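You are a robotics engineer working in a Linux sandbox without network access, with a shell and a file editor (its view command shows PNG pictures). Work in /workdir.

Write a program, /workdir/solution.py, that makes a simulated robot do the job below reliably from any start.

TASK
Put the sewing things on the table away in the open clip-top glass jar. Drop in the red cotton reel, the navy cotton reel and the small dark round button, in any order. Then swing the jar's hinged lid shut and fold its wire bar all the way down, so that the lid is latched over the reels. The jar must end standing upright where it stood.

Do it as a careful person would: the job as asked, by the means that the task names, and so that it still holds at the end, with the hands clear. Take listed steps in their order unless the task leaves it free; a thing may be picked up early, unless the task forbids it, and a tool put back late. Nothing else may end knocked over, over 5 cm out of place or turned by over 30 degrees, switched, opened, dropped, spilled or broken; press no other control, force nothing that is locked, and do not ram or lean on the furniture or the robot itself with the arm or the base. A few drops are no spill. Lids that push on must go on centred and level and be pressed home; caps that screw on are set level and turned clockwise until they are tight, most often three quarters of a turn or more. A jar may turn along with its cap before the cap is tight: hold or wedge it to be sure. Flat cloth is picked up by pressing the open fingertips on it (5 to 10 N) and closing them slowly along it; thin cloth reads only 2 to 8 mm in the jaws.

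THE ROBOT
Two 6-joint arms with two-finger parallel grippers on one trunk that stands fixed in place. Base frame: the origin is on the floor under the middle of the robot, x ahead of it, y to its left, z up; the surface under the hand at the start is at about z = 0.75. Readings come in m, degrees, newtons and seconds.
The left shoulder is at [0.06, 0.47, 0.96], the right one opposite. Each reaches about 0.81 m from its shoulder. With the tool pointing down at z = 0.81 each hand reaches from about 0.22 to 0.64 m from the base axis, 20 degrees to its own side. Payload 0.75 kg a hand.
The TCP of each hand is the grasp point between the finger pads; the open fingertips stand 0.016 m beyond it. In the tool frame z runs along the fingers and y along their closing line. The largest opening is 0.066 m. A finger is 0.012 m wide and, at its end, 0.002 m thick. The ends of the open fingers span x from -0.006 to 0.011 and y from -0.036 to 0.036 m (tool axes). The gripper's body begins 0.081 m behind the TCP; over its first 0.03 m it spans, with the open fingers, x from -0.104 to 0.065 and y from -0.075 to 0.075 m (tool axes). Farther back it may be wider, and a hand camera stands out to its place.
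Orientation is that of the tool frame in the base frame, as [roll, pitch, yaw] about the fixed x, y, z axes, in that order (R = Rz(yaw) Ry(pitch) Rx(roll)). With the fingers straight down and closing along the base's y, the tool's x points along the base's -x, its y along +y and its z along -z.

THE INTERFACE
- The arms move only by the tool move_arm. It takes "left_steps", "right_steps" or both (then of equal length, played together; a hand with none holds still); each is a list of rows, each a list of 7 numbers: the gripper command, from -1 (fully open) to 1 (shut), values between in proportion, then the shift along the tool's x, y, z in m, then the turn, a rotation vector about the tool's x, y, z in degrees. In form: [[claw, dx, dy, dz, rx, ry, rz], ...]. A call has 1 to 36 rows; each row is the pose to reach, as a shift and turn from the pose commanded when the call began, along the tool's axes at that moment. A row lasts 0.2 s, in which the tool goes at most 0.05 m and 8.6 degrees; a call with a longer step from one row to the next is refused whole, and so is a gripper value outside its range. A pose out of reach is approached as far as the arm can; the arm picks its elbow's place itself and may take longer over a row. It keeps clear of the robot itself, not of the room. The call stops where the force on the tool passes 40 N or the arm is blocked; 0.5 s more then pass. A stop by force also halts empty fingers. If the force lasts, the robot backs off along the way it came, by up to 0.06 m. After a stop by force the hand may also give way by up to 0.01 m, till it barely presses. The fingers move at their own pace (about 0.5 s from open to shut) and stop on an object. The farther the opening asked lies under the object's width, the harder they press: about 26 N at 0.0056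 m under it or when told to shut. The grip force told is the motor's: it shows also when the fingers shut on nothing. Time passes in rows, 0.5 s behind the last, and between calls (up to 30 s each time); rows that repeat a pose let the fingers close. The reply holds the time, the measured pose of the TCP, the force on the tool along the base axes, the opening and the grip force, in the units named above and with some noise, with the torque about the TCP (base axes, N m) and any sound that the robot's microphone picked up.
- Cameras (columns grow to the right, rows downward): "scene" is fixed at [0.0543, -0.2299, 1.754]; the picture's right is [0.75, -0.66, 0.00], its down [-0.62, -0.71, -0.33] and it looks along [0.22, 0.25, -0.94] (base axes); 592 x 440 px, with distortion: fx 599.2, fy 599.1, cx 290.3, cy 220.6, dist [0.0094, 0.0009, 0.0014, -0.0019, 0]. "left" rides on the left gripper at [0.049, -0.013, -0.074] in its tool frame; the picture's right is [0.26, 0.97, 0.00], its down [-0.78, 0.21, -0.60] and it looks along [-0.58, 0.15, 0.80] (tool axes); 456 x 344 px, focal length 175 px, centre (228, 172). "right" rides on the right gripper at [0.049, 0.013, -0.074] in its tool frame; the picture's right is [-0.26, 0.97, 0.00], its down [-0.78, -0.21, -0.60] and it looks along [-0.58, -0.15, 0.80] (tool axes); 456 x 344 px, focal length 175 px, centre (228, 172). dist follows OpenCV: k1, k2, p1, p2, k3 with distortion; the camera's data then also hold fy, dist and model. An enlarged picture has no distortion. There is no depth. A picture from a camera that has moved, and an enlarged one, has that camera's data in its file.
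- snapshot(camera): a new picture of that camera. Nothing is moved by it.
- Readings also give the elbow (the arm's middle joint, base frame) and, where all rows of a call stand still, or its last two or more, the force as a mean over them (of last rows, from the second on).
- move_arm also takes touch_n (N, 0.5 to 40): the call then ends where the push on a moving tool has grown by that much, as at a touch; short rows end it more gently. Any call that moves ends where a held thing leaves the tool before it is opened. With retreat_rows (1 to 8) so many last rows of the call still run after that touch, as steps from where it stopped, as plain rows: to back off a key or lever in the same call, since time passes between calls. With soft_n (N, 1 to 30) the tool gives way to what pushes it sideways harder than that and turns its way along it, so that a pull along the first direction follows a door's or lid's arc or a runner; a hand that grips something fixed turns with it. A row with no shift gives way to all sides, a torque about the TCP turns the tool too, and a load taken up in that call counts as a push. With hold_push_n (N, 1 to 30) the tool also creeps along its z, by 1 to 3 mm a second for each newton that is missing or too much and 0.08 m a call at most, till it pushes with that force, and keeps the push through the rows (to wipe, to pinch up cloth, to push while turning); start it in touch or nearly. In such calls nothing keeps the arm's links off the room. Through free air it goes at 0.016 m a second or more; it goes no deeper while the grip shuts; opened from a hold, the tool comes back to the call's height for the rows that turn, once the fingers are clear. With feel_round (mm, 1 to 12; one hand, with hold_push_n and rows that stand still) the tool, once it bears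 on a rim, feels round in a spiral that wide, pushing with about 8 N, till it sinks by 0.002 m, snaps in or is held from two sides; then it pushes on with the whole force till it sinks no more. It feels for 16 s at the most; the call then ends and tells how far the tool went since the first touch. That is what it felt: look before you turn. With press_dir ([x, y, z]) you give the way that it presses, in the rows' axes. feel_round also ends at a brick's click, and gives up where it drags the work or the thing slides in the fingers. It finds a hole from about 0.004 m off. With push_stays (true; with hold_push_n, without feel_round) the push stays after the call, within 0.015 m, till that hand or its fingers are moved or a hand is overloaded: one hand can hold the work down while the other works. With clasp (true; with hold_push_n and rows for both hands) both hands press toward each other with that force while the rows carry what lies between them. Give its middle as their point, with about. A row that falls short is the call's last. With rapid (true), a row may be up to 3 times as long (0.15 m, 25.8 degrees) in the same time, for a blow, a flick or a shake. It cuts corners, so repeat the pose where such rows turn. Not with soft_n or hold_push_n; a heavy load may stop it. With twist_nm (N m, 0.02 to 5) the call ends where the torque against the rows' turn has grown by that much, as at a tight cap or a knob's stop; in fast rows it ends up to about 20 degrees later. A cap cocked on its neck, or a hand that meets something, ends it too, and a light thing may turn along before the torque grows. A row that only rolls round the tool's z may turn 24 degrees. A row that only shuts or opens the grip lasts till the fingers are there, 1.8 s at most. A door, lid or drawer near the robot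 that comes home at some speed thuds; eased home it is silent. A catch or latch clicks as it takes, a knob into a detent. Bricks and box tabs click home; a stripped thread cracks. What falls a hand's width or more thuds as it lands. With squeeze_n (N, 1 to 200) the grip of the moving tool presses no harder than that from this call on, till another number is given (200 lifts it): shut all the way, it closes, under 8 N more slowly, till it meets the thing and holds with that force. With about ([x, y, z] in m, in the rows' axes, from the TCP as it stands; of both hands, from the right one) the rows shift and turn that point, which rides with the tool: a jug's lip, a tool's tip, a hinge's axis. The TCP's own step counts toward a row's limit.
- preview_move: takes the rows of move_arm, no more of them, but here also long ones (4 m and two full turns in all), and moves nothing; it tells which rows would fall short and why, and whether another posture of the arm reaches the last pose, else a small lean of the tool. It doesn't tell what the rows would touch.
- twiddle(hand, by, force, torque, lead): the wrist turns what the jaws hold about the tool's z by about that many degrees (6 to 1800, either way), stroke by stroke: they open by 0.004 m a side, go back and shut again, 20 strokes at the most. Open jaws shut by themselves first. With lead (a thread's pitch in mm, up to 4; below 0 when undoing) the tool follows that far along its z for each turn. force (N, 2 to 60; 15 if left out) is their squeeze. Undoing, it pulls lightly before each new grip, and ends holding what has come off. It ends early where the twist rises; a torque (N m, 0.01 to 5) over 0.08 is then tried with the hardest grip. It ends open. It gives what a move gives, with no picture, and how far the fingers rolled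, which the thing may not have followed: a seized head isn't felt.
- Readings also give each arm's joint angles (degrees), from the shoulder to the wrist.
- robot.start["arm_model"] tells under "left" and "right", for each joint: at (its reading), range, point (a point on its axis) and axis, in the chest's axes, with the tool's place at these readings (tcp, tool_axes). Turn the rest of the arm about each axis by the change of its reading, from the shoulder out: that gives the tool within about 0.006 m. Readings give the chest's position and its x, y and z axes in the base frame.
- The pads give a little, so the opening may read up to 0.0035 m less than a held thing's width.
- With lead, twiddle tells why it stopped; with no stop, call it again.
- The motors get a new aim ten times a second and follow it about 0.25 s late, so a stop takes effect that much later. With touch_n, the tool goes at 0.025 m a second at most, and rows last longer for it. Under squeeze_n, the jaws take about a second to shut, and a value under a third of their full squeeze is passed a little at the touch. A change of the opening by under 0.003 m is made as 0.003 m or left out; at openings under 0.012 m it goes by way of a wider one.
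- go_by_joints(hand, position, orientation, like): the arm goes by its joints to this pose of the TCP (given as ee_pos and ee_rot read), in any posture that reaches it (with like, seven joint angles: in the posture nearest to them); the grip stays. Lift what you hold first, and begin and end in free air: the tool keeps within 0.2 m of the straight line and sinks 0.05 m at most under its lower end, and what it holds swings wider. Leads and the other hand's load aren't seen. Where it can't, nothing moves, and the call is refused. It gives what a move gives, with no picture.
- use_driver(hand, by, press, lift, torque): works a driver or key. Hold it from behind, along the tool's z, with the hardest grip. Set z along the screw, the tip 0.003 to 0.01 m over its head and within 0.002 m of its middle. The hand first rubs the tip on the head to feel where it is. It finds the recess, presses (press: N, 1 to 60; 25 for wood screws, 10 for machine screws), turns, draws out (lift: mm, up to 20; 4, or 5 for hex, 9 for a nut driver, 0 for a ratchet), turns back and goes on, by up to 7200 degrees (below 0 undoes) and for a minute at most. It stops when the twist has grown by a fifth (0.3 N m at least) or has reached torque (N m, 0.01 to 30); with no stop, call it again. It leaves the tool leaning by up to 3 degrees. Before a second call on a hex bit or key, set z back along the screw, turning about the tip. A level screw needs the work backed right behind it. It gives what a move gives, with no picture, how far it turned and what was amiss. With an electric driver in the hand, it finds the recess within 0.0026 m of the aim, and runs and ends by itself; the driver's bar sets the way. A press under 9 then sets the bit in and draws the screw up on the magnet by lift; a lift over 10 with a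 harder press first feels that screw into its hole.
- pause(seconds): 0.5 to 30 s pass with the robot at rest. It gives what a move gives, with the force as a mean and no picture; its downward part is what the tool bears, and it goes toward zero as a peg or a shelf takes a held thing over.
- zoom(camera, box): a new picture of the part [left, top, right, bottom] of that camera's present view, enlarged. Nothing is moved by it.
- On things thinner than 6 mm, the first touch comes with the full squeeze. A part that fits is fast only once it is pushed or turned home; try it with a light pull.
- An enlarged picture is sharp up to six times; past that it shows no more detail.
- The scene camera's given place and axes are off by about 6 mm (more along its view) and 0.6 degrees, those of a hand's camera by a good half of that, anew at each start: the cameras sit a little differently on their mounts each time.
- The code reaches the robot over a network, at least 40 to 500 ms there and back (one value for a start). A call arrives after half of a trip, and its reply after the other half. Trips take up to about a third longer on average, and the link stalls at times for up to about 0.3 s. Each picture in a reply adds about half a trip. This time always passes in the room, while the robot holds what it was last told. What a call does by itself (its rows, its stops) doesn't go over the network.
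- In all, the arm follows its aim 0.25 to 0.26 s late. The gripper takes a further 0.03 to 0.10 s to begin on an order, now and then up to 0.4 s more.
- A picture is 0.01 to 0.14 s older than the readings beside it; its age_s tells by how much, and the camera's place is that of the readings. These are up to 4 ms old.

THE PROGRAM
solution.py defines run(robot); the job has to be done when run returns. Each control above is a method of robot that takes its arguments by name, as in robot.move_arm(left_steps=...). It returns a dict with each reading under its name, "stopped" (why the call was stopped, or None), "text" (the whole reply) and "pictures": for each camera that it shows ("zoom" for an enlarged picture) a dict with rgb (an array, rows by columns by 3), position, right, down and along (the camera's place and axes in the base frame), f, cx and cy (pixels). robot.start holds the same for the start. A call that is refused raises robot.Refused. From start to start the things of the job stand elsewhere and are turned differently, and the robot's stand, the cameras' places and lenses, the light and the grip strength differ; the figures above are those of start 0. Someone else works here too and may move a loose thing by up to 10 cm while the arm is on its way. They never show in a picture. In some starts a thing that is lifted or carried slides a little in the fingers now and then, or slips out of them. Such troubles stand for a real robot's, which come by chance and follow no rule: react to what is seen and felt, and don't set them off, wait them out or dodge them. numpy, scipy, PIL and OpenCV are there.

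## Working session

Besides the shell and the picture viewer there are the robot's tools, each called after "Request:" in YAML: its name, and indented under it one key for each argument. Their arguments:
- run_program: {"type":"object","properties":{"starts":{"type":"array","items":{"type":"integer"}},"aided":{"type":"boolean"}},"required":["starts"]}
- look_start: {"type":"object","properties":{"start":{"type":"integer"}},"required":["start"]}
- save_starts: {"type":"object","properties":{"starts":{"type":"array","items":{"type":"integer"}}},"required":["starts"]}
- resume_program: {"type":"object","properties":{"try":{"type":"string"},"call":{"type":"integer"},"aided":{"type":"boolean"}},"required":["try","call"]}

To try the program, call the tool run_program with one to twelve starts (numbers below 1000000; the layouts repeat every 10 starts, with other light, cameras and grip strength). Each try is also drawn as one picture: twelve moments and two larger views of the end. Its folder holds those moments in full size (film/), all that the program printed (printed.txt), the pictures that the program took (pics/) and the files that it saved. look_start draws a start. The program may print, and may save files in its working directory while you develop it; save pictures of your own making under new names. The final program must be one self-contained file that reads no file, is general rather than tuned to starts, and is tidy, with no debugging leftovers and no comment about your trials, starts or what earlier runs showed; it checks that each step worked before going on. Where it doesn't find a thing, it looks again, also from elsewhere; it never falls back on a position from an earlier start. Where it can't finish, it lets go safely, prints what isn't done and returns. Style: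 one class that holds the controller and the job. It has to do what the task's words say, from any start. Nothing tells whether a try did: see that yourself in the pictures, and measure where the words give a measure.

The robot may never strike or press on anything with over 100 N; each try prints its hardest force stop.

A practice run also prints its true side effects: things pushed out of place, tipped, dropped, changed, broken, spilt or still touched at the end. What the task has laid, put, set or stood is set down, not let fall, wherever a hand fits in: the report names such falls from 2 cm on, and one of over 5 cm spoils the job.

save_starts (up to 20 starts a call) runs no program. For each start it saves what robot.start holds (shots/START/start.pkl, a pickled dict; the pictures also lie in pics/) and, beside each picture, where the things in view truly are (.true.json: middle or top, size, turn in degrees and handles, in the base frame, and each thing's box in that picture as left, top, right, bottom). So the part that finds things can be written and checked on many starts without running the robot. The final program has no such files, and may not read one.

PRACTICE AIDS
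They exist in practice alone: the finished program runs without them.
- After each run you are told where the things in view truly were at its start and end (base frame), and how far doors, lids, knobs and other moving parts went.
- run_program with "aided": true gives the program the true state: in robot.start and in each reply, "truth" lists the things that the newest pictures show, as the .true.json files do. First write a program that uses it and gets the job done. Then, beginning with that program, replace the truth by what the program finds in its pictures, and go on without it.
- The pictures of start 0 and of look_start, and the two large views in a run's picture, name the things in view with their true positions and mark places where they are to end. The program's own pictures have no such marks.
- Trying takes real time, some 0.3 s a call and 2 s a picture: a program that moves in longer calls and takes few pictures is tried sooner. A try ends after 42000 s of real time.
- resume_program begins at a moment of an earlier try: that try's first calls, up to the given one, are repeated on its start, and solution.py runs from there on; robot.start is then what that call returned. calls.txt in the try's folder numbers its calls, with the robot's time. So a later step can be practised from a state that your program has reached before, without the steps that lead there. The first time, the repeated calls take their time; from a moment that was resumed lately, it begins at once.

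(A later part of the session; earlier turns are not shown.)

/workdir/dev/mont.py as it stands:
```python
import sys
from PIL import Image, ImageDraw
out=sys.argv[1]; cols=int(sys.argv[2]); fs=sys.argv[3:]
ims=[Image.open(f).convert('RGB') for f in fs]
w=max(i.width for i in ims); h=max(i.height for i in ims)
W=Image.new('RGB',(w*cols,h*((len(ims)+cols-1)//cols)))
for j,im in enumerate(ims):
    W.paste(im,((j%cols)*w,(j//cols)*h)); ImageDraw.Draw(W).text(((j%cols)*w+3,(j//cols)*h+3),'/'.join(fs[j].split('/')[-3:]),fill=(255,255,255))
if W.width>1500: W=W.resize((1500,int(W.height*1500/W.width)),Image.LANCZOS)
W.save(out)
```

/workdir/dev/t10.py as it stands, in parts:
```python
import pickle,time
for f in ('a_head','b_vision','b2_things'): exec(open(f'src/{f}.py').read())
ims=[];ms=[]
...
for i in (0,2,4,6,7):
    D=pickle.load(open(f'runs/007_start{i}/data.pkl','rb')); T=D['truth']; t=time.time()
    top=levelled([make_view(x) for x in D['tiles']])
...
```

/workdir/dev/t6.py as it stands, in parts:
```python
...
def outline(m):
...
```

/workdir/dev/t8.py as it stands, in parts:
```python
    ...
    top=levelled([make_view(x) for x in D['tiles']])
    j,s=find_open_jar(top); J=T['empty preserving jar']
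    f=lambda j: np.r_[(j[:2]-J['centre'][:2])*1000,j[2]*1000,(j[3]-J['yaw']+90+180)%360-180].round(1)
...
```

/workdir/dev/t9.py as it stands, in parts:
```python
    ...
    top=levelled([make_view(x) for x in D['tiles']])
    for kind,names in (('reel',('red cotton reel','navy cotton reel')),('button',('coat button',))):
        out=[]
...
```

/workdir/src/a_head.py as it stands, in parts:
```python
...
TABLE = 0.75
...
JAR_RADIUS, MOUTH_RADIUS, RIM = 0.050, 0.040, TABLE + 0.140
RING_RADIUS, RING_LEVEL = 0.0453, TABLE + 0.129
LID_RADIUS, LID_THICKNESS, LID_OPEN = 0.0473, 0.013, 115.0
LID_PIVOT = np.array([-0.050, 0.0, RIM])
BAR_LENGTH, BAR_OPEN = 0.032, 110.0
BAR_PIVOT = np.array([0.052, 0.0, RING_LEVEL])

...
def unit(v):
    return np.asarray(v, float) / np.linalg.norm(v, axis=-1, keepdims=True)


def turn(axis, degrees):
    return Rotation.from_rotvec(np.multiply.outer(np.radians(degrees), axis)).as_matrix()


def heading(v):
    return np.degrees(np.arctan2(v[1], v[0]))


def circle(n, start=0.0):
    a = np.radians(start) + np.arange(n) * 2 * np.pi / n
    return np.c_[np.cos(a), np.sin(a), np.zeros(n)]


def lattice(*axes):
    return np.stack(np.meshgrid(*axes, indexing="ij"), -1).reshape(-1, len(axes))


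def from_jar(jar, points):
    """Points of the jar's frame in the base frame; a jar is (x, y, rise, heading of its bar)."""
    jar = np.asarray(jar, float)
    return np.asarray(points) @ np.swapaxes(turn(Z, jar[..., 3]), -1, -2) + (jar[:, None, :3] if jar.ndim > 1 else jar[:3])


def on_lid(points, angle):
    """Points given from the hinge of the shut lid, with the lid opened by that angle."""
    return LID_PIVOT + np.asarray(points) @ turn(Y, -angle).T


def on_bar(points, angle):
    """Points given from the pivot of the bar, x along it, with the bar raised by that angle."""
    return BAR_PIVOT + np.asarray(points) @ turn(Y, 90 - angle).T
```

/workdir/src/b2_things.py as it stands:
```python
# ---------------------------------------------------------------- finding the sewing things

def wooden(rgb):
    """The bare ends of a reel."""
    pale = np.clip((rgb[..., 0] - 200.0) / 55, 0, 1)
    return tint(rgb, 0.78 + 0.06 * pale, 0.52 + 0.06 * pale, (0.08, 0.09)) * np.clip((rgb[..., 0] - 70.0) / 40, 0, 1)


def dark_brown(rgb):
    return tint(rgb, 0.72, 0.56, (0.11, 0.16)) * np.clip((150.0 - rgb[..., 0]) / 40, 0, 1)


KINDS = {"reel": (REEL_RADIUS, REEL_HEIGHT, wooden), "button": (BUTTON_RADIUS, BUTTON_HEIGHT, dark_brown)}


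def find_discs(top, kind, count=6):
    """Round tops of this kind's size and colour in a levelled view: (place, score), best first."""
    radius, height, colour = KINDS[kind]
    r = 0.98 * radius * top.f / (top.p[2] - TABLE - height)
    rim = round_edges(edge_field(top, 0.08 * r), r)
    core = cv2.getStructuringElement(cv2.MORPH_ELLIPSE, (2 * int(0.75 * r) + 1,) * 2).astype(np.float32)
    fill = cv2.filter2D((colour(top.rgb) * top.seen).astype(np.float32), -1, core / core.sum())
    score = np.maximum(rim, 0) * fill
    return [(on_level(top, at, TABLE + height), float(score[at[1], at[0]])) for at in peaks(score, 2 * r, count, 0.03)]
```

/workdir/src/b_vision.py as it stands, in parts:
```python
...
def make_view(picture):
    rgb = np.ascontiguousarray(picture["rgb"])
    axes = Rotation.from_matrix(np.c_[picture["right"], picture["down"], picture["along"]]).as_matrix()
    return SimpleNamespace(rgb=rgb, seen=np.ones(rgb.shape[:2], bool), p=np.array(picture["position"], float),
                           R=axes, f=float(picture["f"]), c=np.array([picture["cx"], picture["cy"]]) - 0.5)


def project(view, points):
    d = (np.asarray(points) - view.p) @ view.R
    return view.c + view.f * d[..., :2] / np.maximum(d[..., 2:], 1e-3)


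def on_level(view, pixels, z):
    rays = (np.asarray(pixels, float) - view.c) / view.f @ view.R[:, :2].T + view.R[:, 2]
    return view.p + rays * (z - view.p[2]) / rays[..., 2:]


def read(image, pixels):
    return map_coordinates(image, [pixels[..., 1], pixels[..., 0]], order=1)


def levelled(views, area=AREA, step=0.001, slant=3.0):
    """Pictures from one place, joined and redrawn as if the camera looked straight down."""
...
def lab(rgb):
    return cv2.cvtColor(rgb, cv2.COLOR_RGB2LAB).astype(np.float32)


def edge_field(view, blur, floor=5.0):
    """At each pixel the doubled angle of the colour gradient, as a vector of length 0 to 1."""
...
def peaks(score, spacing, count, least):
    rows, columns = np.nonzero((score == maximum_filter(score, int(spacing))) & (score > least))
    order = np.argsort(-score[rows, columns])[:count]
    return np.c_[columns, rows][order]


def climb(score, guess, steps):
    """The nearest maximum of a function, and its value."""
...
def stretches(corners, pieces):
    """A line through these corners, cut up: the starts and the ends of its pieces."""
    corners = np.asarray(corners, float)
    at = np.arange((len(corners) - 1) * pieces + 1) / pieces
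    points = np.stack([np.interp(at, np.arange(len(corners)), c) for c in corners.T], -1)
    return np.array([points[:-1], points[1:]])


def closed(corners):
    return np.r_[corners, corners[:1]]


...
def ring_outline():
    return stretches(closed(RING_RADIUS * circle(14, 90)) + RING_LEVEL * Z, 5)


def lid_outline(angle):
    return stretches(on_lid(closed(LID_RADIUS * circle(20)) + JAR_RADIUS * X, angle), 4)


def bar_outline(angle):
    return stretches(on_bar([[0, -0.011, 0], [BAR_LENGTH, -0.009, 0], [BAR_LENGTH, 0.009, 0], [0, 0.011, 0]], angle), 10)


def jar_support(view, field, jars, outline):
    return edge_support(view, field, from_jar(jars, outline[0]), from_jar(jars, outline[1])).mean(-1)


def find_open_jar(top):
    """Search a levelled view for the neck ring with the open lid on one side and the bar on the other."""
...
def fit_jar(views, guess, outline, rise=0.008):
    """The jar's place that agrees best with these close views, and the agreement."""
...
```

View /workdir/tmp/a.png

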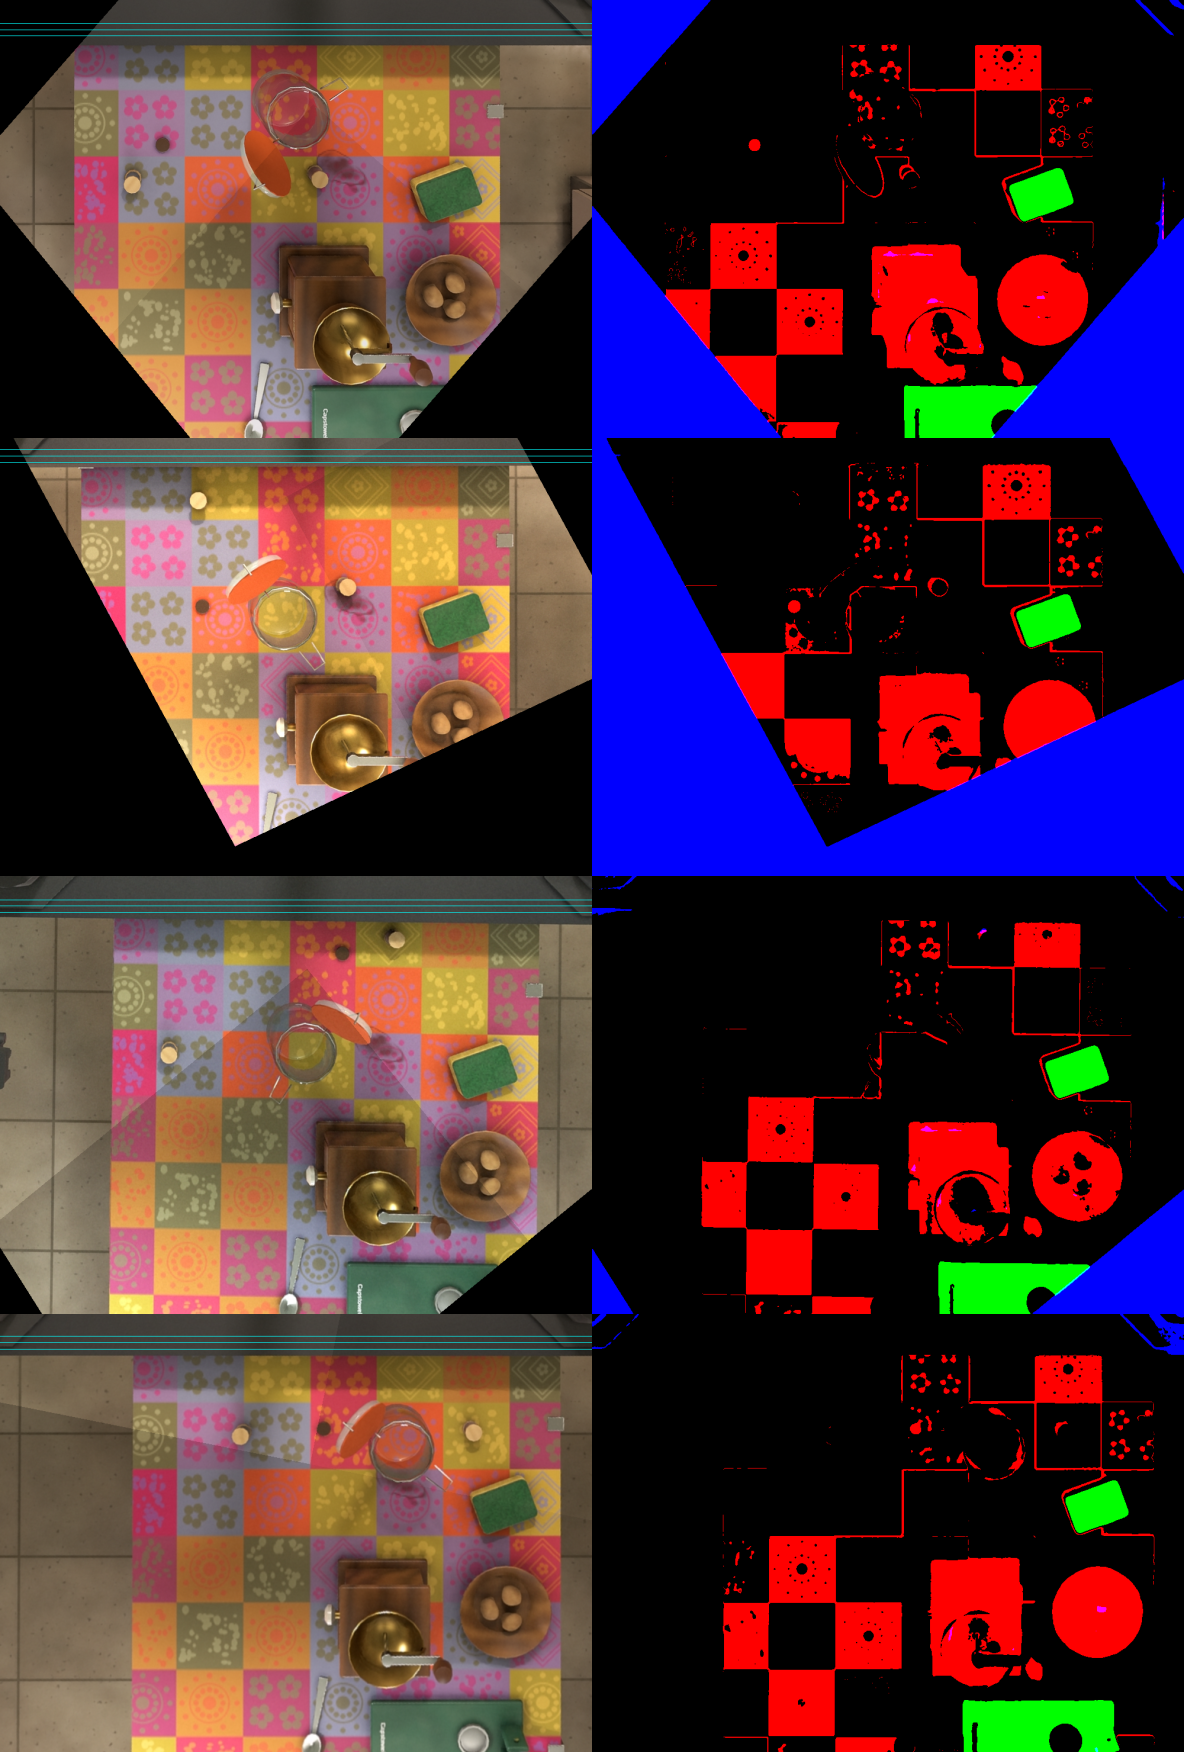

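```bash
cd /workdir
cat > dev/t11.py <<'EOF'
import pickle,time
for f in ('a_head','b_vision','b2_things'): exec(open(f'src/{f}.py').read())
np.set_printoptions(precision=4, suppress=True, linewidth=200)
S=[]
for i in range(10):
    if i==3: continue
    D=pickle.load(open(f'runs/007_start{i}/data.pkl','rb')); T=D['truth']
    obs=[]
    for n,kind in (('red cotton reel','reel'),('navy cotton reel','reel'),('coat button','button')):
        v=make_view(D['close'][n]); c=np.array(T[n]['centre']); c[2]=TABLE+KINDS[kind][1]
        g=on_level(v,project(v,c),TABLE)[:2]
        top=levelled([v],np.array([g-.045,g+.045]),0.0003)
        p,s=find_discs(top,kind)[0]; obs.append((v,project(v,p),c))
    def res(x):
        r=[]
        for v,u,c in obs:
            w=SimpleNamespace(**vars(v)); w.p=v.p+x[:3]; w.R=Rotation.from_rotvec(x[3:]).as_matrix()@v.R
            r.append((on_level(w,u,c[2])-c)[:2]/.0004)
        return np.r_[np.ravel(r),x[:2]/.005,x[2]/.012,x[3:]/.006]
    x=least_squares(res,np.zeros(6),x_scale=.005).x
    def fix(p):
        v=make_view(p); v.p=v.p+x[:3]; v.R=Rotation.from_rotvec(x[3:]).as_matrix()@v.R; return v
    S.append((T,fix(D['close']['empty preserving jar']),levelled([fix(t) for t in D['tiles']]),[fix(t) for t in D['tiles']]))
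    print(i,x[:3]*1000,np.degrees(x[3:]))
pickle.dump(S,open('tmp/fixed.pkl','wb'))
F=[edge_field(s[1],1.5,8.) for s in S]
jars=[np.r_[s[0]['empty preserving jar']['centre'][:2],0,s[0]['empty preserving jar']['yaw']-90] for s in S]
m=np.array([.0453,.879,.0473,.05,0,.032,.052,.879])
def outs(m):
    return (stretches(closed(m[0]*circle(14,90))+m[1]*Z,5), stretches(on_lid(closed(m[2]*circle(20))+m[3]*X+m[4]*Z,115),4),
      stretches(on_bar([[0,-.011,0],[m[5],-.009,0],[m[5],.009,0],[0,.011,0]],110)-BAR_PIVOT+[m[6],0,m[7]],10))
for it in range(4):
    O=np.concatenate(outs(m),1)
    jars2=[]
    for s,f,j in zip(S,F,jars):
        sc=lambda x:jar_support(s[1],f,j+[x[0],x[1],0,x[2]],O)
        g=lattice(*[np.arange(-3,3.1,.5)/1000]*2,[0]); x,_=climb(sc,max(g,key=sc),[.0005,.0005,.5]); jars2.append(j+[x[0],x[1],0,x[2]])
    for part,idx in ((0,[0,1]),(1,[2,3,4]),(2,[5,6,7])):
        def sc(x):
            mm=m.copy(); mm[idx]=x; o=outs(mm)[part]; return np.mean([jar_support(s[1],f,j,o) for s,f,j in zip(S,F,jars2)])
        m[idx],val=climb(sc,m[idx],[.001]*len(idx))
    print(m,val)
print(((np.array(jars2)-jars)*[1000,1000,1,1]).round(1).T)
# mill
F=[edge_field(s[2],1.) for s in S]
ok=[k for k,s in enumerate(S) if 'coffee mill crank' in s[0]]
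ms=[np.r_[S[k][0]['coffee mill crank']['pivot'][:2],0,0] for k in ok]
sq=np.array([[1,1,0],[-1,1,0],[-1,-1,0],[1,-1,0.]])
for name,shape in (('circle',lambda r:stretches(closed(r*circle(40)),1)),('square',lambda r:stretches(closed(r*sq),10))):
    rs=np.arange(.04,.085,.001); zs=np.arange(.75,.94,.003)
    A=np.array([[np.mean([jar_support(S[k][2],F[k],j,shape(r)+z*Z) for k,j in zip(ok,ms)]) for r in rs] for z in zs])
    print(name,[(round(rs[a],3),round(zs[b],3),round(A[b,a],2)) for a,b in peaks(A,7,5,0)])
xs=np.arange(.15,.21,.001); zs=np.arange(.78,.9,.004)
A=np.array([[np.mean([jar_support(s[2],f,[0,0,0,0],stretches([[x,-.3,z],[x,.3,z]],60)) for s,f in zip(S,F)]) for x in xs] for z in zs])
print('plinth',[(round(xs[a],3),round(zs[b],3),round(A[b,a],2)) for a,b in peaks(A,7,3,0)])
EOF
python3 dev/t11.py | sed 's/np.float64//g; s/np.float32//g'
```

```text
0 [-3.2591  1.6824  3.2752] [ 0.1692  0.2542 -0.0011]
1 [-1.192  -2.7368 12.5916] [-0.2708  0.2146 -0.1254]
2 [ 2.7782 -3.0511 -0.4795] [-0.2359 -0.2199 -0.1389]
4 [-2.3091 -2.9715  9.9018] [-0.4862  0.156   0.6884]
5 [-2.3021  1.1636 16.1427] [ 0.1273  0.4151 -0.1178]
6 [-0.8556  1.4738 -0.968 ] [0.1387 0.1652 0.0237]
7 [-0.3087 -1.3018  0.5794] [-0.0954  0.0046  0.4445]
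8 [ 0.7774 -1.8209 -6.1829] [-0.1526  0.0374 -0.4081]
9 [ -2.2917   1.5709 -10.2616] [0.1375 0.2798 0.2294]
[0.0462 0.8804 0.0486 0.0499 0.0013 0.0326 0.0534 0.8807] 0.6287209698990465
[0.0462 0.8812 0.0486 0.0497 0.0014 0.0326 0.0533 0.8815] 0.6298476758222157
[0.0463 0.8817 0.0486 0.0496 0.0015 0.0324 0.0534 0.8821] 0.6291253058076446
[0.0463 0.882  0.0486 0.0496 0.0016 0.0323 0.0533 0.8824] 0.6287266960959448
[[ 0.8  0.1 -0.  -0.5 -1.2 -1.1  0.2  0.2  0.3]
 [-0.1  0.8 -1.1  0.4  0.5 -0.1 -0.3  0.7 -0.1]
 [ 0.   0.   0.   0.   0.   0.   0.   0.   0. ]
 [-0.  -0.1  0.2  0.1  0.2  0.5 -0.3  0.5  0.1]]
circle [((0.054), (0.903), (0.65)), ((0.04), (0.873), (0.34)), ((0.072), (0.843), (0.22)), ((0.084), (0.804), (0.18)), ((0.065), (0.837), (0.15))]
square [((0.07), (0.846), (0.46)), ((0.075), (0.759), (0.29)), ((0.053), (0.903), (0.27)), ((0.083), (0.801), (0.23)), ((0.061), (0.762), (0.2))]
plinth [((0.177), (0.836), (0.46)), ((0.182), (0.796), (0.4)), ((0.185), (0.864), (0.23))]
```

```bash
cd /workdir
python3 - <<'EOF'
import re
s=open('/workdir/src/a_head.py').read()
s=s.replace("0.0453, TABLE + 0.129","0.0463, TABLE + 0.131").replace("0.0473, 0.013","0.0486, 0.013").replace("BAR_OPEN = 0.032","BAR_OPEN = 0.033").replace("np.array([0.052, 0.0, RING_LEVEL])","np.array([0.0525, 0.0, TABLE + 0.130])")
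open('/workdir/src/a_head.py','w').write(s)
s=open('/workdir/src/b_vision.py').read()
s=s.replace("circle(20)) + JAR_RADIUS * X, angle)","circle(20)) + [JAR_RADIUS, 0, 0.001], angle)")
open('/workdir/src/b_vision.py','w').write(s)
EOF
cat > src/b3_hand.py <<'EOF'
# ---------------------------------------------------------------- finding the hand

def without_fingers(view):
    """Leave out what is dark and grey, as the robot is."""
    brightest, darkest = view.rgb.max(2), view.rgb.min(2)
    robot = ((brightest < 120) & (brightest - darkest < 10 + 0.15 * brightest)).astype(np.uint8)
    robot = cv2.dilate(cv2.morphologyEx(robot, cv2.MORPH_OPEN, np.ones((7, 7))), np.ones((5, 5)))
    return SimpleNamespace(**{**vars(view), "seen": robot == 0})


def cloth_matches(cloth, view, scale, half, reach):
    """Patches of the cloth's pattern found in both: their places on the table, and in the view."""
    top = levelled([view], slant=2.6)
    usable = cv2.erode((top.seen & cloth.seen)[::scale, ::scale].astype(np.uint8), np.ones((2 * half + 1,) * 2), borderValue=0)
    mine, known = (cv2.resize(lab(v.rgb) * np.float32([0.5, 1, 1]), None, fx=1 / scale, fy=1 / scale,
                              interpolation=cv2.INTER_AREA) for v in (top, cloth))
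    stride = max(half // 2 + 1, int(np.sqrt(usable.sum() / 450)))
    pairs = []
    for i, j in stride * np.argwhere(usable[::stride, ::stride]):
        patch = mine[i - half:i + half + 1, j - half:j + half + 1]
        if patch.std((0, 1)).sum() < 5:
            continue
        i0, j0 = max(0, i - half - reach), max(0, j - half - reach)
        fit = cv2.matchTemplate(known[i0:i + half + reach + 1, j0:j + half + reach + 1], patch, cv2.TM_CCOEFF_NORMED)
        m, n = np.unravel_index(fit.argmax(), fit.shape)
        if fit[m, n] < 0.7 or not (0 < m < fit.shape[0] - 1 and 0 < n < fit.shape[1] - 1):
            continue
        w = fit[m - 1:m + 2, n - 1:n + 2]
        slope = np.array([w[1, 2] - w[1, 0], w[2, 1] - w[0, 1]]) / 2
        cross = (w[2, 2] + w[0, 0] - w[0, 2] - w[2, 0]) / 4
        bend = np.array([[w[1, 2] + w[1, 0] - 2 * w[1, 1], cross], [cross, w[2, 1] + w[0, 1] - 2 * w[1, 1]]])
        sharp, flat = np.linalg.eigvalsh(bend)
        if flat < 0.12 * sharp:
            pairs.append([np.array([j0 + half + n, i0 + half + m]) - np.clip(np.linalg.solve(bend, slope), -1, 1), (j, i)])
    pixels = np.reshape(pairs, (-1, 2, 2)) * scale + (scale - 1) / 2
    return on_level(cloth, pixels[:, 0], TABLE), project(view, on_level(top, pixels[:, 1], TABLE))


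def locate(cloth, view):
    """The view with its camera put where the cloth's pattern shows it to be; None if it shows too little."""
    view = without_fingers(view)
    height = view.p[2] - TABLE
    half = int(np.clip(40 * height, 6, 11))

    def moved(x):
        return SimpleNamespace(**{**vars(view), "p": view.p + x[:3], "R": Rotation.from_rotvec(x[3:]).as_matrix() @ view.R})

    x = np.zeros(6)
    for scale, size, reach, tolerance in ((3, half, int(8 + 50 * height), 0.008), (2, half, 7, 0.003), (1, half + 6, 4, 0.0012)):
        places, pixels = cloth_matches(cloth, moved(x), scale, size, reach)
        if len(places) < 8:
            return None

        def miss(x):
            return (on_level(moved(x), pixels, TABLE) - places)[:, :2] / tolerance

        for slack in (4, 1):
            x = least_squares(lambda x: np.r_[miss(x).ravel() / slack, x[:3] / 0.05, x[3:] / 0.3], x,
                              loss="cauchy", f_scale=0.5, x_scale=[0.01] * 3 + [0.05] * 3).x
    agree = np.linalg.norm(miss(x), axis=1) < 1
    if agree.sum() < 15 or agree.mean() < 0.5 or np.linalg.svd(places[agree] - places[agree].mean(0))[1][1] < 0.06:
        return None
    return moved(x)


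def mount_error(views):
    """How far the hand camera sits from its given place, from the open fingers' outline.

    The views' cameras are given in the tool's frame. Returns the shift and how well the outline fits.
    """
    bright = np.max([np.clip((2.0 * v.rgb.max(2) - v.rgb.min(2) - 40) / 130, 0, 1) for v in views], 0)
    finger = np.array([[0.0128, 0.0565, -0.02], [0.0078, 0.033, 0.016], [-0.0022, 0.033, 0.016], [-0.0152, 0.0366, -0.02]])
    starts, ends = np.concatenate([stretches(finger, 12), stretches((finger * [1, -1, 1])[::-1], 12)], 1)
    outward = unit(project(views[0], ends) - project(views[0], starts))[:, ::-1] * [-1, 1]

    def contrast(shift, width):
        pixels = project(views[0], (starts + ends) / 2 - shift[..., None, :])
        return (read(bright, pixels + width * outward) - read(bright, pixels - width * outward)).mean(-1)

    shifts = lattice(*[np.arange(-0.012, 0.0121, 0.0015)] * 3)
    return climb(lambda shift: contrast(shift, 1.5), shifts[contrast(shifts, 3).argmax()], [0.001] * 3)


EOF
cat > src/c_arm.py <<'EOF'
# ---------------------------------------------------------------- the arms

HANDS = ("left", "right")
SIDE = {"left": 1, "right": -1}
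UPPER_ARM, ELBOW_CRANK, FOREARM, WRIST_TO_TCP = 0.3058, 11.22, 0.300, 0.200
JOINT_LOW = np.array([-170, -95, 10, -165, 15, -168])
JOINT_HIGH = np.array([170, 66, 165, 165, 121, 168])
TIP = np.array([0.0028, 0.0, 0.016])                # between the fingertips, in the tool's frame
WIDEST = 0.066


def shoulder(hand):
    return np.array([0.06, 0.47 * SIDE[hand], 0.96])


def pointing(yaw, lean=0.0, toward=0.0):
    """The tool's axes: fingers down with the camera looking along yaw, then leaning toward a heading."""
    yaw, lean, toward = np.broadcast_arrays(yaw, lean, np.radians(toward))
    axis = np.stack([np.sin(toward), -np.cos(toward), 0 * toward], -1)
    return Rotation.from_rotvec(axis * np.radians(lean)[..., None]).as_matrix() @ turn(Z, yaw) @ np.diag([-1.0, 1, -1])


def posture(hand, p, R):
    """For poses of the TCP: joint angles, elbows, wrists, and the reach in metres left to spare."""
    wrist = p - WRIST_TO_TCP * R[..., 2]
    d = wrist - shoulder(hand)
    span = np.linalg.norm(d, axis=-1)
    swing, rise = np.arctan2(d[..., 1], d[..., 0]), np.arcsin(d[..., 2] / span)
    upper = rise + np.arccos(np.clip((UPPER_ARM ** 2 + span ** 2 - FOREARM ** 2) / (2 * UPPER_ARM * span), -1, 1))
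    fore = rise - np.arccos(np.clip((FOREARM ** 2 + span ** 2 - UPPER_ARM ** 2) / (2 * FOREARM * span), -1, 1))
    frame = turn(Z, np.degrees(swing)) @ turn(Y, -np.degrees(fore))
    m = np.swapaxes(frame, -1, -2) @ R @ turn(Y, -90)
    joints = np.degrees(np.stack([swing, np.pi / 2 - upper, upper - fore, np.arctan2(m[..., 1, 0], -m[..., 2, 0]),
                                  np.arccos(np.clip(m[..., 0, 0], -1, 1)), np.arctan2(m[..., 0, 1], m[..., 0, 2])], -1))
    return joints + [0, -ELBOW_CRANK, ELBOW_CRANK, 0, 0, 0], wrist - FOREARM * frame[..., 0], wrist, UPPER_ARM + FOREARM - span


def between(a, b, share):
    """The pose at that share of the way from a to b."""
    spin = Rotation.from_matrix(a[1].T @ b[1]).as_rotvec()
    return a[0] + share * (b[0] - a[0]), a[1] @ Rotation.from_rotvec(share * spin).as_matrix()


def angle_between(R, Q):
    return np.degrees(Rotation.from_matrix(np.swapaxes(R, -1, -2) @ Q).magnitude())


def spaced(way, step, degrees):
    """Poses along a way, without its first, at most a step and so many degrees apart."""
    poses = []
    for a, b in zip(way, way[1:]):
        n = max(1, int(np.ceil(max(np.linalg.norm(b[0] - a[0]) / step, angle_between(a[1], b[1]) / degrees))))
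        poses += [between(a, b, k / n) for k in range(1, n + 1)]
    return poses


def claw_for(gap):
    return float(np.clip(1 - 2 * gap / WIDEST, -1, 1))


EOF
cat > dev/ctl.py <<'EOF'
import pickle, time
np.set_printoptions(precision=4, suppress=True, linewidth=200)
LOG=open('log.txt','w')
def log(*a): print(*a,file=LOG,flush=True)
class Ctl:
    def __init__(s,robot):
        s.robot=robot; s.state=robot.start; s.claw={h:-1. for h in HANDS}; s.truth={}
        s.shift={h:np.zeros(3) for h in HANDS}; s.twist={h:np.eye(3) for h in HANDS}; s.mount={h:np.zeros(3) for h in HANDS}
        s.note(robot.start)
    def note(s,rep):
        if 'left_ee_pos' in rep: s.state=rep
        for t in rep.get('truth') or []: s.truth[t['name']]=t
        return rep
    def tr(s):
        T=s.truth; j=T['empty preserving jar']
        return f"lid {T['empty preserving jar lid']['now']} bar {T['empty preserving jar clip']['now']} jar {j['centre']} {j['yaw']} {j['tilt']}"
    def reading(s,h): return np.array(s.state[h+'_ee_pos']), Rotation.from_euler('xyz',s.state[h+'_ee_rot'],degrees=True).as_matrix()
    def pose(s,h):
        p,R=s.reading(h); return p+s.shift[h],R@s.twist[h]
    def rows(s,h,way,step,deg,start=None):
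        a=start or s.pose(h); R0=a[1]@s.twist[h].T
        return [[s.claw[h],*map(float,R0.T@(p-a[0])),*map(float,Rotation.from_matrix(R0.T@R@s.twist[h].T).as_rotvec(degrees=True))] for p,R in spaced([a]+way,step,deg)]
    def move(s,h,*way,step=.04,deg=8,hold=0,start=None,**kw):
        rows=s.rows(h,list(way),step,deg,start); rows+=rows[-1:]*hold
        rep=s.note(s.robot.move_arm(**{h+'_steps':rows[:36]},**kw)); p,R=s.pose(h)
        log('move',h,way[-1][0],'err',((p-way[-1][0])*1000).round(1),round(angle_between(R,way[-1][1]),1),'F',rep[h+'_ft_force'],'gap',rep[h+'_finger_gap'],rep['stopped'],'|',s.tr(),[l for l in rep['text'].split('\n') if not l.startswith(('left','right','chest','time_s'))] or '')
        if len(rows)>36 and not rep['stopped']: return s.move(h,way[-1],step=step,deg=deg,hold=hold,**kw)
        return rep
    def settle(s,h,pose,tol=.0015,n=4):
        for _ in range(n):
            if np.linalg.norm(s.pose(h)[0]-pose[0])<tol: break
            s.move(h,pose)
    def grip(s,h,gap,**kw):
        s.claw[h]=claw_for(gap); return s.note(s.robot.move_arm(**{h+'_steps':[[s.claw[h],0,0,0,0,0,0]]},**kw))
    def shot(s,h):
        v=make_view(s.note(s.robot.snapshot(camera=h))['pictures'][h]); p,R=s.reading(h)
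        v.p,v.R=R.T@(v.p-p),R.T@v.R; return v
    def look(s,h,v=None):
        v=v or s.shot(h); p,R=s.pose(h); at=v.p+s.mount[h]
        w=locate(s.cloth,SimpleNamespace(**{**vars(v),'p':p+R@at,'R':R@v.R}))
        if w is None: log('look failed',h); return None
        R1=w.R@v.R.T; p1=w.p-R1@at; q,Q=s.reading(h); s.shift[h]=p1-q; s.twist[h]=Q.T@R1
        log('look',h,'change',((p1-p)*1000).round(1),round(angle_between(R,R1),1),'shift',(s.shift[h]*1000).round(1),'tool',Rotation.from_matrix(s.twist[h]).as_rotvec(degrees=True).round(1),'base',Rotation.from_matrix(R1@Q.T).as_rotvec(degrees=True).round(1),s.state[h+'_joint angles'])
        return w
    def zoom(s,c,r):
        u=project(s.scene,c); w=r*s.scene.f/np.linalg.norm(c-s.scene.p); h=w*.75
        x=np.clip(u[0],w,592-w); y=np.clip(u[1],h,440-h)
        return make_view(s.note(s.robot.zoom(camera='scene',box=[int(x-w),int(y-h),int(x+w),int(y+h)]))['pictures']['zoom'])
    def park_pose(s,h): return np.array([.30,.45*SIDE[h],1.10]),pointing(-45*SIDE[h])
    def begin(s):
        for h in HANDS: s.move(h,s.park_pose(h))
        s.scene=make_view(s.robot.start['pictures']['scene'])
        s.cloth=levelled([make_view(s.note(s.robot.zoom(camera='scene',box=b))['pictures']['zoom']) for b in ([0,0,298,224],[294,0,592,224],[0,216,298,440],[294,216,592,440])])
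        j,_=find_open_jar(s.cloth)
        s.jar,sc=fit_jar([s.zoom(from_jar(j,[0,0,.89]),.15)],j,np.concatenate([ring_outline(), lid_outline(LID_OPEN), bar_outline(BAR_OPEN)], 1),0.02)
        log('jar',s.jar,sc)
        c=from_jar(s.jar,[0,0,.89]); d=(c-s.scene.p)*(s.jar[2]/(c-s.scene.p)[2])
        s.jar[:3]-=d; s.scene.p=s.scene.p-d; s.cloth.p=s.cloth.p-d
        s.cloth=levelled([s.cloth]); s.d=d
        for h in HANDS:
            v=s.shot(h); s.mount[h],sc=mount_error([v]); log('mount',s.mount[h],sc); s.look(h,v)
EOF
cat > dev/build.sh <<'EOF'
#!/bin/sh
cd /workdir; cat src/a_head.py src/b_vision.py src/b2_things.py src/b3_hand.py src/c_arm.py "$@" > solution.py
EOF
chmod +x dev/build.sh
cat > dev/e4.py <<'EOF'
def run(robot):
    c=Ctl(robot); c.begin(); J=c.jar; a=J[3]
    def tip(pt,R): return from_jar(J,pt)-R@TIP,R
    h='right'; R=pointing(a-90+0)
    c.move(h,tip([-.125,0,1.04],R)); c.look(h); c.grip(h,0)
    c.move(h,tip([-.125,0,.95],R)); c.look(h); c.settle(h,tip([-.125,0,.95],R))
    for ang in range(105,-6,-10):
        c.move(h,tip(on_lid([.075,0,.016],ang),R),step=.01)
        if ang in (85,45): c.zoom(from_jar(J,[0,0,.89]),.15)
    c.move(h,tip([.025,0,1.0],R)); c.move(h,c.park_pose(h)); c.zoom(from_jar(J,[0,0,.89]),.12)
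    h='left'; R=pointing(a+180,35,a+180)
    c.move(h,tip([.11,0,.96],R)); c.look(h); c.grip(h,0)
    c.move(h,tip([.085,0,.91],R)); c.look(h); c.settle(h,tip([.083,0,.91],R)); c.look(h)
    for ang in range(110,-21,-10):
        c.move(h,tip(on_bar([.029,0,.003],ang),R),step=.005)
        if ang in (70,30): c.shot(h)
    c.move(h,tip([.11,0,.87],R)); c.shot(h); c.move(h,tip([.13,0,1.0],R)); c.zoom(from_jar(J,[0,0,.89]),.12)
EOF
dev/build.sh dev/ctl.py dev/e4.py; python3 - <<'EOF'
import pickle
for f in ('a_head','b_vision','b2_things','b3_hand','c_arm'): exec(open(f'/workdir/src/{f}.py').read())
D=pickle.load(open('/workdir/runs/007_start4/data.pkl','rb'))
C=levelled([make_view(t) for t in D['tiles']])
import time
for h,pic,(p,R) in D['hand']:
    v=make_view(pic); t=time.time(); w=locate(C,v); print(w.p-v.p,time.time()-t, posture(h,p,R)[0].round(1))
    v.p,v.R=R.T@(v.p-p),R.T@v.R; print(mount_error([v]))
EOF
```

```text
[0.01711575 0.01824891 0.0020739 ] 1.6234633922576904 [-57.8   2.   87.    1.1  90.8  -1.5]
(array([ 0.00074295,  0.00626098, -0.00066248]), np.float64(0.6414085847509667))
[0.01553567 0.01858028 0.00260391] 1.615288496017456 [-57.2  16.7  75.6   0.   78.4   0.4]
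(array([ 0.00114175,  0.00585255, -0.00142853]), np.float64(0.6209396316838047))
[ 0.00217011  0.0142152  -0.00971213] 1.4356410503387451 [56.1 -1.3 91.7 -0.7 89.7  0.7]
(array([-0.00566958, -0.00228534,  0.00759911]), np.float64(0.6238669984735544))
[ 0.00504608  0.01471701 -0.00759762] 1.5375981330871582 [56.2 13.  80.8 -0.3 76.6  0.2]
(array([-0.00497511, -0.00151182,  0.00765788]), np.float64(0.666277283402802))
```

Request:
run_program:
  starts: [0]
  aided: true

```text
start 0: the program ran to its end; ended at 86 s after 62 calls; force stops 0; side effects: none; picture: runs/008_start0/film.png
truly, at the start (base frame, m): red cotton reel middle [0.404, 0.036, 0.767], turned 158.0 degrees; empty preserving jar middle [0.277, -0.022, 0.82], turned -139.0 degrees; navy cotton reel middle [0.412, -0.271, 0.767], turned -37.0 degrees; coat button middle [0.356, -0.221, 0.752], turned -113.0 degrees; empty preserving jar lid middle [0.328, -0.082, 0.932], turned to 115.0 degrees (shut 0.0, open 115.0); empty preserving jar clip middle [0.231, 0.032, 0.888], turned to 110.0 degrees (shut 0.0, open 110.0); coffee mill crank middle [0.6, 0.107, 0.944], turned to -0.0 degrees (shut 0.0, open 360.0); sponge middle [0.43, 0.25, 0.766]; hand coffee mill middle [0.6, 0.05, 0.833], turned 0.0 degrees
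truly, at the end (base frame, m): red cotton reel middle [0.404, 0.036, 0.767], turned 158.0 degrees; empty preserving jar middle [0.284, -0.031, 0.82], turned -137.0 degrees; navy cotton reel middle [0.412, -0.271, 0.767], turned -37.0 degrees; coat button middle [0.356, -0.221, 0.752], turned -113.0 degrees; empty preserving jar lid middle [0.284, -0.031, 0.899], turned to -0.0 degrees (shut 0.0, open 115.0); empty preserving jar clip middle [0.248, 0.009, 0.858], turned to 0.0 degrees (shut 0.0, open 110.0); sponge middle [0.43, 0.25, 0.766]; coffee mill crank middle [0.6, 0.107, 0.944], turned to -0.0 degrees (shut 0.0, open 360.0)
truly, parts that move: empty preserving jar lid turns from 0 (shut) to 115 (open) degrees: 115 at the start, -0 to 115 on the way, -0 at the end; empty preserving jar clip turns from 0 (shut) to 110 (open) degrees: 110 at the start, -0 to 110 on the way, 0 at the end; coffee mill crank turns from 0 (shut) to 360 (open) degrees: -0 at the start, -0 to -0 on the way, -0 at the end
```

```bash
cd /workdir
cat $(ls -d runs/* | tail -1)/log.txt | sed 's/move //; s/None | //; s/gap [0-9.]* //' | cut -c1-210
```

```text
left [0.3  0.45 1.1 ] err [ 3.2 -0.8 -3.3] 0.9 F [13.0, -1.0, 6.2] lid 115.0 bar 110.0 jar [0.277, -0.022, 0.82] -139.0 0 
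right [ 0.3  -0.45  1.1 ] err [ 4.  2. -2.] 0.5 F [14.3, 0.9, 7.6] lid 115.0 bar 110.0 jar [0.277, -0.022, 0.82] -139.0 0 
jar [  0.2857  -0.0261  -0.0051 130.9188] 0.583912721320469
mount [-0.007   0.0024  0.0029] 0.6178204248135565
look left change [ 4.9 -4.3  0.9] 2.3 shift [ 4.9 -4.3  0.9] tool [ 1.8 -0.3  1.4] base [-1.5  1.  -1.4] [3.9, -21.2, 0.0, 104.5, 0.8, 97.1, -41.1]
mount [-0.0024 -0.0017  0.    ] 0.8206462344202919
look right change [ 4.6 -9.8  1.6] 2.6 shift [ 4.6 -9.8  1.6] tool [1.7 0.2 2. ] base [-1.3 -1.1 -2. ] [4.8, -21.0, 0.0, 104.1, 0.4, 97.2, -40.1]
right [ 0.3684 -0.1199  1.056 ] err [-4.5 -6.1  0.9] 0.9 F [-14.5, -17.9, -11.0] lid 115.0 bar 110.0 jar [0.277, -0.022, 0.82] -139.0 0 
look right change [ 0.6  4.5 -0.6] 1.3 shift [ 5.3 -5.4  0.9] tool [ 1.  -0.9  1.9] base [-0.1 -1.4 -2. ] [49.4, 21.5, 0.0, 61.2, 0.8, 97.2, 6.4]
right [ 0.3684 -0.1199  0.966 ] err [1.  3.1 5.6] 0.8 F [1.8, 2.1, 7.0] lid 115.0 bar 110.0 jar [0.277, -0.022, 0.82] -139.0 0 
look right change [-0.6 -0.2 -0.6] 0.3 shift [ 4.6 -5.6  0.3] tool [ 1.1 -1.   1.6] base [-0.1 -1.5 -1.7] [49.2, 23.3, 0.0, 74.7, 1.2, 82.1, 6.3]
right [ 0.3684 -0.1199  0.966 ] err [0.5 1.4 0.2] 0.2 F [1.2, 3.1, 5.0] lid 115.0 bar 110.0 jar [0.277, -0.022, 0.82] -139.0 0 
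right [ 0.3421 -0.0895  0.9743] err [ 0.4 -5.4 -5.5] 0.8 F [-12.3, -18.9, -6.3] lid 98.2 bar 110.0 jar [0.278, -0.022, 0.82] -138.0 0 
right [ 0.3339 -0.0802  0.9793] err [-0.3  0.  -1.1] 0.2 F [-12.8, -19.7, -6.9] lid 87.2 bar 110.0 jar [0.279, -0.022, 0.82] -137.0 0 
right [ 0.3254 -0.0703  0.9821] err [0.4 0.2 0.9] 0.1 F [-12.5, -21.0, -7.1] lid 79.7 bar 110.0 jar [0.279, -0.022, 0.82] -137.0 0 
right [ 0.3166 -0.0602  0.9826] err [-0.7  0.1 -0.5] 0.1 F [-11.7, -20.7, -7.6] lid 71.4 bar 110.0 jar [0.279, -0.022, 0.82] -137.0 0 
right [ 0.308  -0.0502  0.9807] err [0.4 0.2 0.8] 0.1 F [-11.7, -21.2, -8.2] lid 63.1 bar 110.0 jar [0.279, -0.022, 0.82] -137.0 0 
right [ 0.2996 -0.0406  0.9766] err [-0.7 -1.2 -0.4] 0.4 F [-10.5, -20.2, -4.9] lid 53.2 bar 110.0 jar [0.279, -0.022, 0.82] -137.0 0 
right [ 0.2919 -0.0317  0.9703] err [ 0.3 -0.3 -0.2] 0.1 F [-10.8, -21.2, -4.4] lid 43.4 bar 110.0 jar [0.279, -0.022, 0.82] -137.0 0 
right [ 0.285  -0.0237  0.9621] err [1.3 0.4 1.7] 0.4 F [-5.0, -11.1, -0.6] lid 34.8 bar 109.9 jar [0.279, -0.022, 0.82] -137.0 0 
right [ 0.2791 -0.0169  0.9522] err [-1.4  1.2  0.9] 0.2 F [-4.2, -11.5, 1.0] lid 23.9 bar 109.9 jar [0.279, -0.022, 0.82] -137.0 0 
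right [ 0.2745 -0.0116  0.9409] err [0.7 2.2 3.1] 0.6 F [3.3, 4.0, 6.6] lid 16.3 bar 109.9 jar [0.279, -0.022, 0.82] -137.0 0 
right [ 0.2712 -0.0078  0.9285] err [0.4 0.1 0.5] 0.3 F [1.8, 4.2, 5.6] lid 5.0 bar 109.9 jar [0.279, -0.022, 0.82] -137.0 0 
right [ 0.2694 -0.0057  0.9154] err [1.  1.  6.8] 0.7 F [4.7, 7.7, 18.5] lid -0.0 bar 109.9 jar [0.278, -0.021, 0.821] -137.0 1 ['heard: thud']
right [ 0.2701 -0.0065  1.016 ] err [ -1.6  -0.8 -14.2] 1.6 F [-9.3, -20.6, -8.3] lid -0.0 bar 109.9 jar [0.279, -0.022, 0.82] -137.0 0 
right [ 0.3  -0.45  1.1 ] err [ 2.1  2.9 -9.7] 1.8 F [1.0, 0.8, -9.6] lid -0.0 bar 109.9 jar [0.279, -0.022, 0.82] -137.0 0 
left [0.2078 0.0611 0.9747] err [ 0.9  5.3 -1.6] 1.3 F [-3.2, 12.7, -0.9] lid -0.0 bar 109.9 jar [0.279, -0.022, 0.82] -137.0 0 
look left change [ 3.3  4.4 -3.3] 2.5 shift [ 8.2  0.1 -2.4] tool [0.2 1.2 0.3] base [ 0.9  0.8 -0.3] [79.0, -1.1, 0.0, 115.4, -30.0, 40.4, 50.4]
left [0.2242 0.0422 0.9247] err [-0.6 -2.3  5.4] 0.9 F [-0.7, 0.3, 5.5] lid -0.0 bar 109.9 jar [0.279, -0.022, 0.82] -137.0 0 
look left change [ 1.3 -0.   0.2] 0.4 shift [ 9.5  0.1 -2.2] tool [-0.1  1.   0.2] base [ 0.8  0.5 -0.1] [77.3, 6.7, 0.0, 115.3, -35.3, 29.3, 55.6]
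left [0.2255 0.0407 0.9247] err [ 0.2 -0.2 -1.9] 0.2 F [-2.3, 3.6, 3.8] lid -0.0 bar 109.9 jar [0.279, -0.022, 0.82] -137.0 0 
left [0.2255 0.0407 0.9247] err [ 0.2 -0.1 -2.2] 0.2 F [-1.9, 1.2, 4.2] lid -0.0 bar 109.9 jar [0.279, -0.022, 0.82] -137.0 0 
left [0.2255 0.0407 0.9247] err [-0.4  0.2 -2.6] 0.4 F [-1.4, 4.9, -1.5] lid -0.0 bar 109.9 jar [0.279, -0.022, 0.82] -137.0 0 
left [0.2255 0.0407 0.9247] err [ 0.5  1.3 -2.8] 0.7 F [0.2, 7.3, -3.7] lid -0.0 bar 109.9 jar [0.279, -0.022, 0.82] -137.0 0 
look left change [-0.3 -0.   0. ] 0.1 shift [ 9.2  0.1 -2.1] tool [-0.   1.   0.2] base [ 0.8  0.6 -0.1] [76.8, 7.5, 0.0, 115.3, -33.9, 29.4, 53.8]
left [0.2283 0.0374 0.9075] err [-0.2 -2.7  8.8] 0.8 F [-1.2, 1.4, 6.4] lid -0.0 bar 109.9 jar [0.279, -0.022, 0.82] -137.0 0 
left [0.2271 0.0388 0.9027] err [ 1.1 -1.2  2. ] 0.7 F [-1.3, -2.5, 6.4] lid -0.0 bar 101.5 jar [0.279, -0.022, 0.82] -137.0 0 
left [0.2265 0.0395 0.8977] err [ 1.8 -0.1 -1.1] 0.2 F [0.2, 3.2, 3.9] lid -0.0 bar 87.8 jar [0.279, -0.022, 0.82] -137.0 0 
left [0.2264 0.0396 0.8926] err [0.8 0.3 1. ] 0.5 F [1.5, -3.2, 6.5] lid -0.0 bar 80.4 jar [0.279, -0.022, 0.82] -137.0 0 
left [0.2269 0.039  0.8876] err [-1.1  0.2 -0.4] 0.2 F [-0.9, -2.7, 4.8] lid -0.0 bar 68.1 jar [0.279, -0.022, 0.82] -137.0 0 
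left [0.228  0.0377 0.8828] err [-3.3  1.5 -2.3] 0.6 F [-2.7, 4.4, 6.4] lid -0.0 bar 59.5 jar [0.278, -0.022, 0.82] -137.0 0 
left [0.2297 0.0359 0.8784] err [-0.5  2.8 -3.3] 0.5 F [-4.7, 12.7, 4.7] lid -0.0 bar 5.7 jar [0.278, -0.022, 0.82] -137.0 0 
left [0.2318 0.0334 0.8744] err [0.5 0.8 0.2] 0.1 F [-4.2, 12.6, 3.4] lid -0.0 bar 5.7 jar [0.278, -0.022, 0.82] -137.0 0 
left [0.2343 0.0305 0.8711] err [ 0.1 -0.3  0.2] 0.1 F [-4.0, 12.2, 4.0] lid -0.0 bar 5.7 jar [0.278, -0.022, 0.82] -137.0 0 
left [0.2371 0.0272 0.8685] err [ 0.1 -0.6 -0.1] 0.2 F [-4.5, 12.6, 4.6] lid -0.0 bar 5.7 jar [0.278, -0.022, 0.82] -137.0 0 
left [0.2402 0.0237 0.8667] err [-0.8  0.6 -0.3] 0.2 F [-5.0, 12.4, 3.3] lid -0.0 bar 5.7 jar [0.278, -0.022, 0.82] -137.0 0 
left [0.2435 0.0199 0.8657] err [ 0.1 -0.1  0.1] 0.5 F [-6.1, 14.8, 4.7] lid -0.0 bar -0.0 jar [0.279, -0.023, 0.82] -137.0 0 ['heard: click']
left [0.2468 0.016  0.8656] err [-0.6 -1.7 -0.2] 0.3 F [-4.1, 15.3, 2.6] lid -0.0 bar 0.0 jar [0.282, -0.028, 0.82] -136.0 0 
left [0.2501 0.0123 0.8664] err [-0.7 -0.1  0.1] 0.2 F [-5.4, 15.2, 2.4] lid -0.0 bar -0.0 jar [0.284, -0.03, 0.82] -137.0 0 
left [0.2078 0.0611 0.8847] err [  4.8  -3.5 -10.4] 1.0 F [5.2, -14.2, -6.4] lid -0.0 bar 0.0 jar [0.284, -0.031, 0.82] -137.0 0 
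left [0.1947 0.0762 1.0147] err [-0.8  4.2 -4.5] 1.0 F [1.4, -1.1, -10.4] lid -0.0 bar 0.0 jar [0.284, -0.031, 0.82] -137.0 0 
```

```bash
cd /workdir
P=runs/008_start0/pics; ls $P | grep png | tr '\n' ' '; python3 dev/mont.py tmp/a.png 3 $(ls $P/*.png | tail -9)
```

```text
000_left.png 000_right.png 000_scene.png 003_zoom.png 005_zoom.png 006_zoom.png 007_zoom.png 008_zoom.png 009_left.png 010_right.png 013_right.png 017_right.png 023_zoom.png 029_zoom.png 039_zoom.png 042_left.png 045_left.png 052_left.png 059_left.png 065_left.png 073_left.png 076_zoom.png 
```

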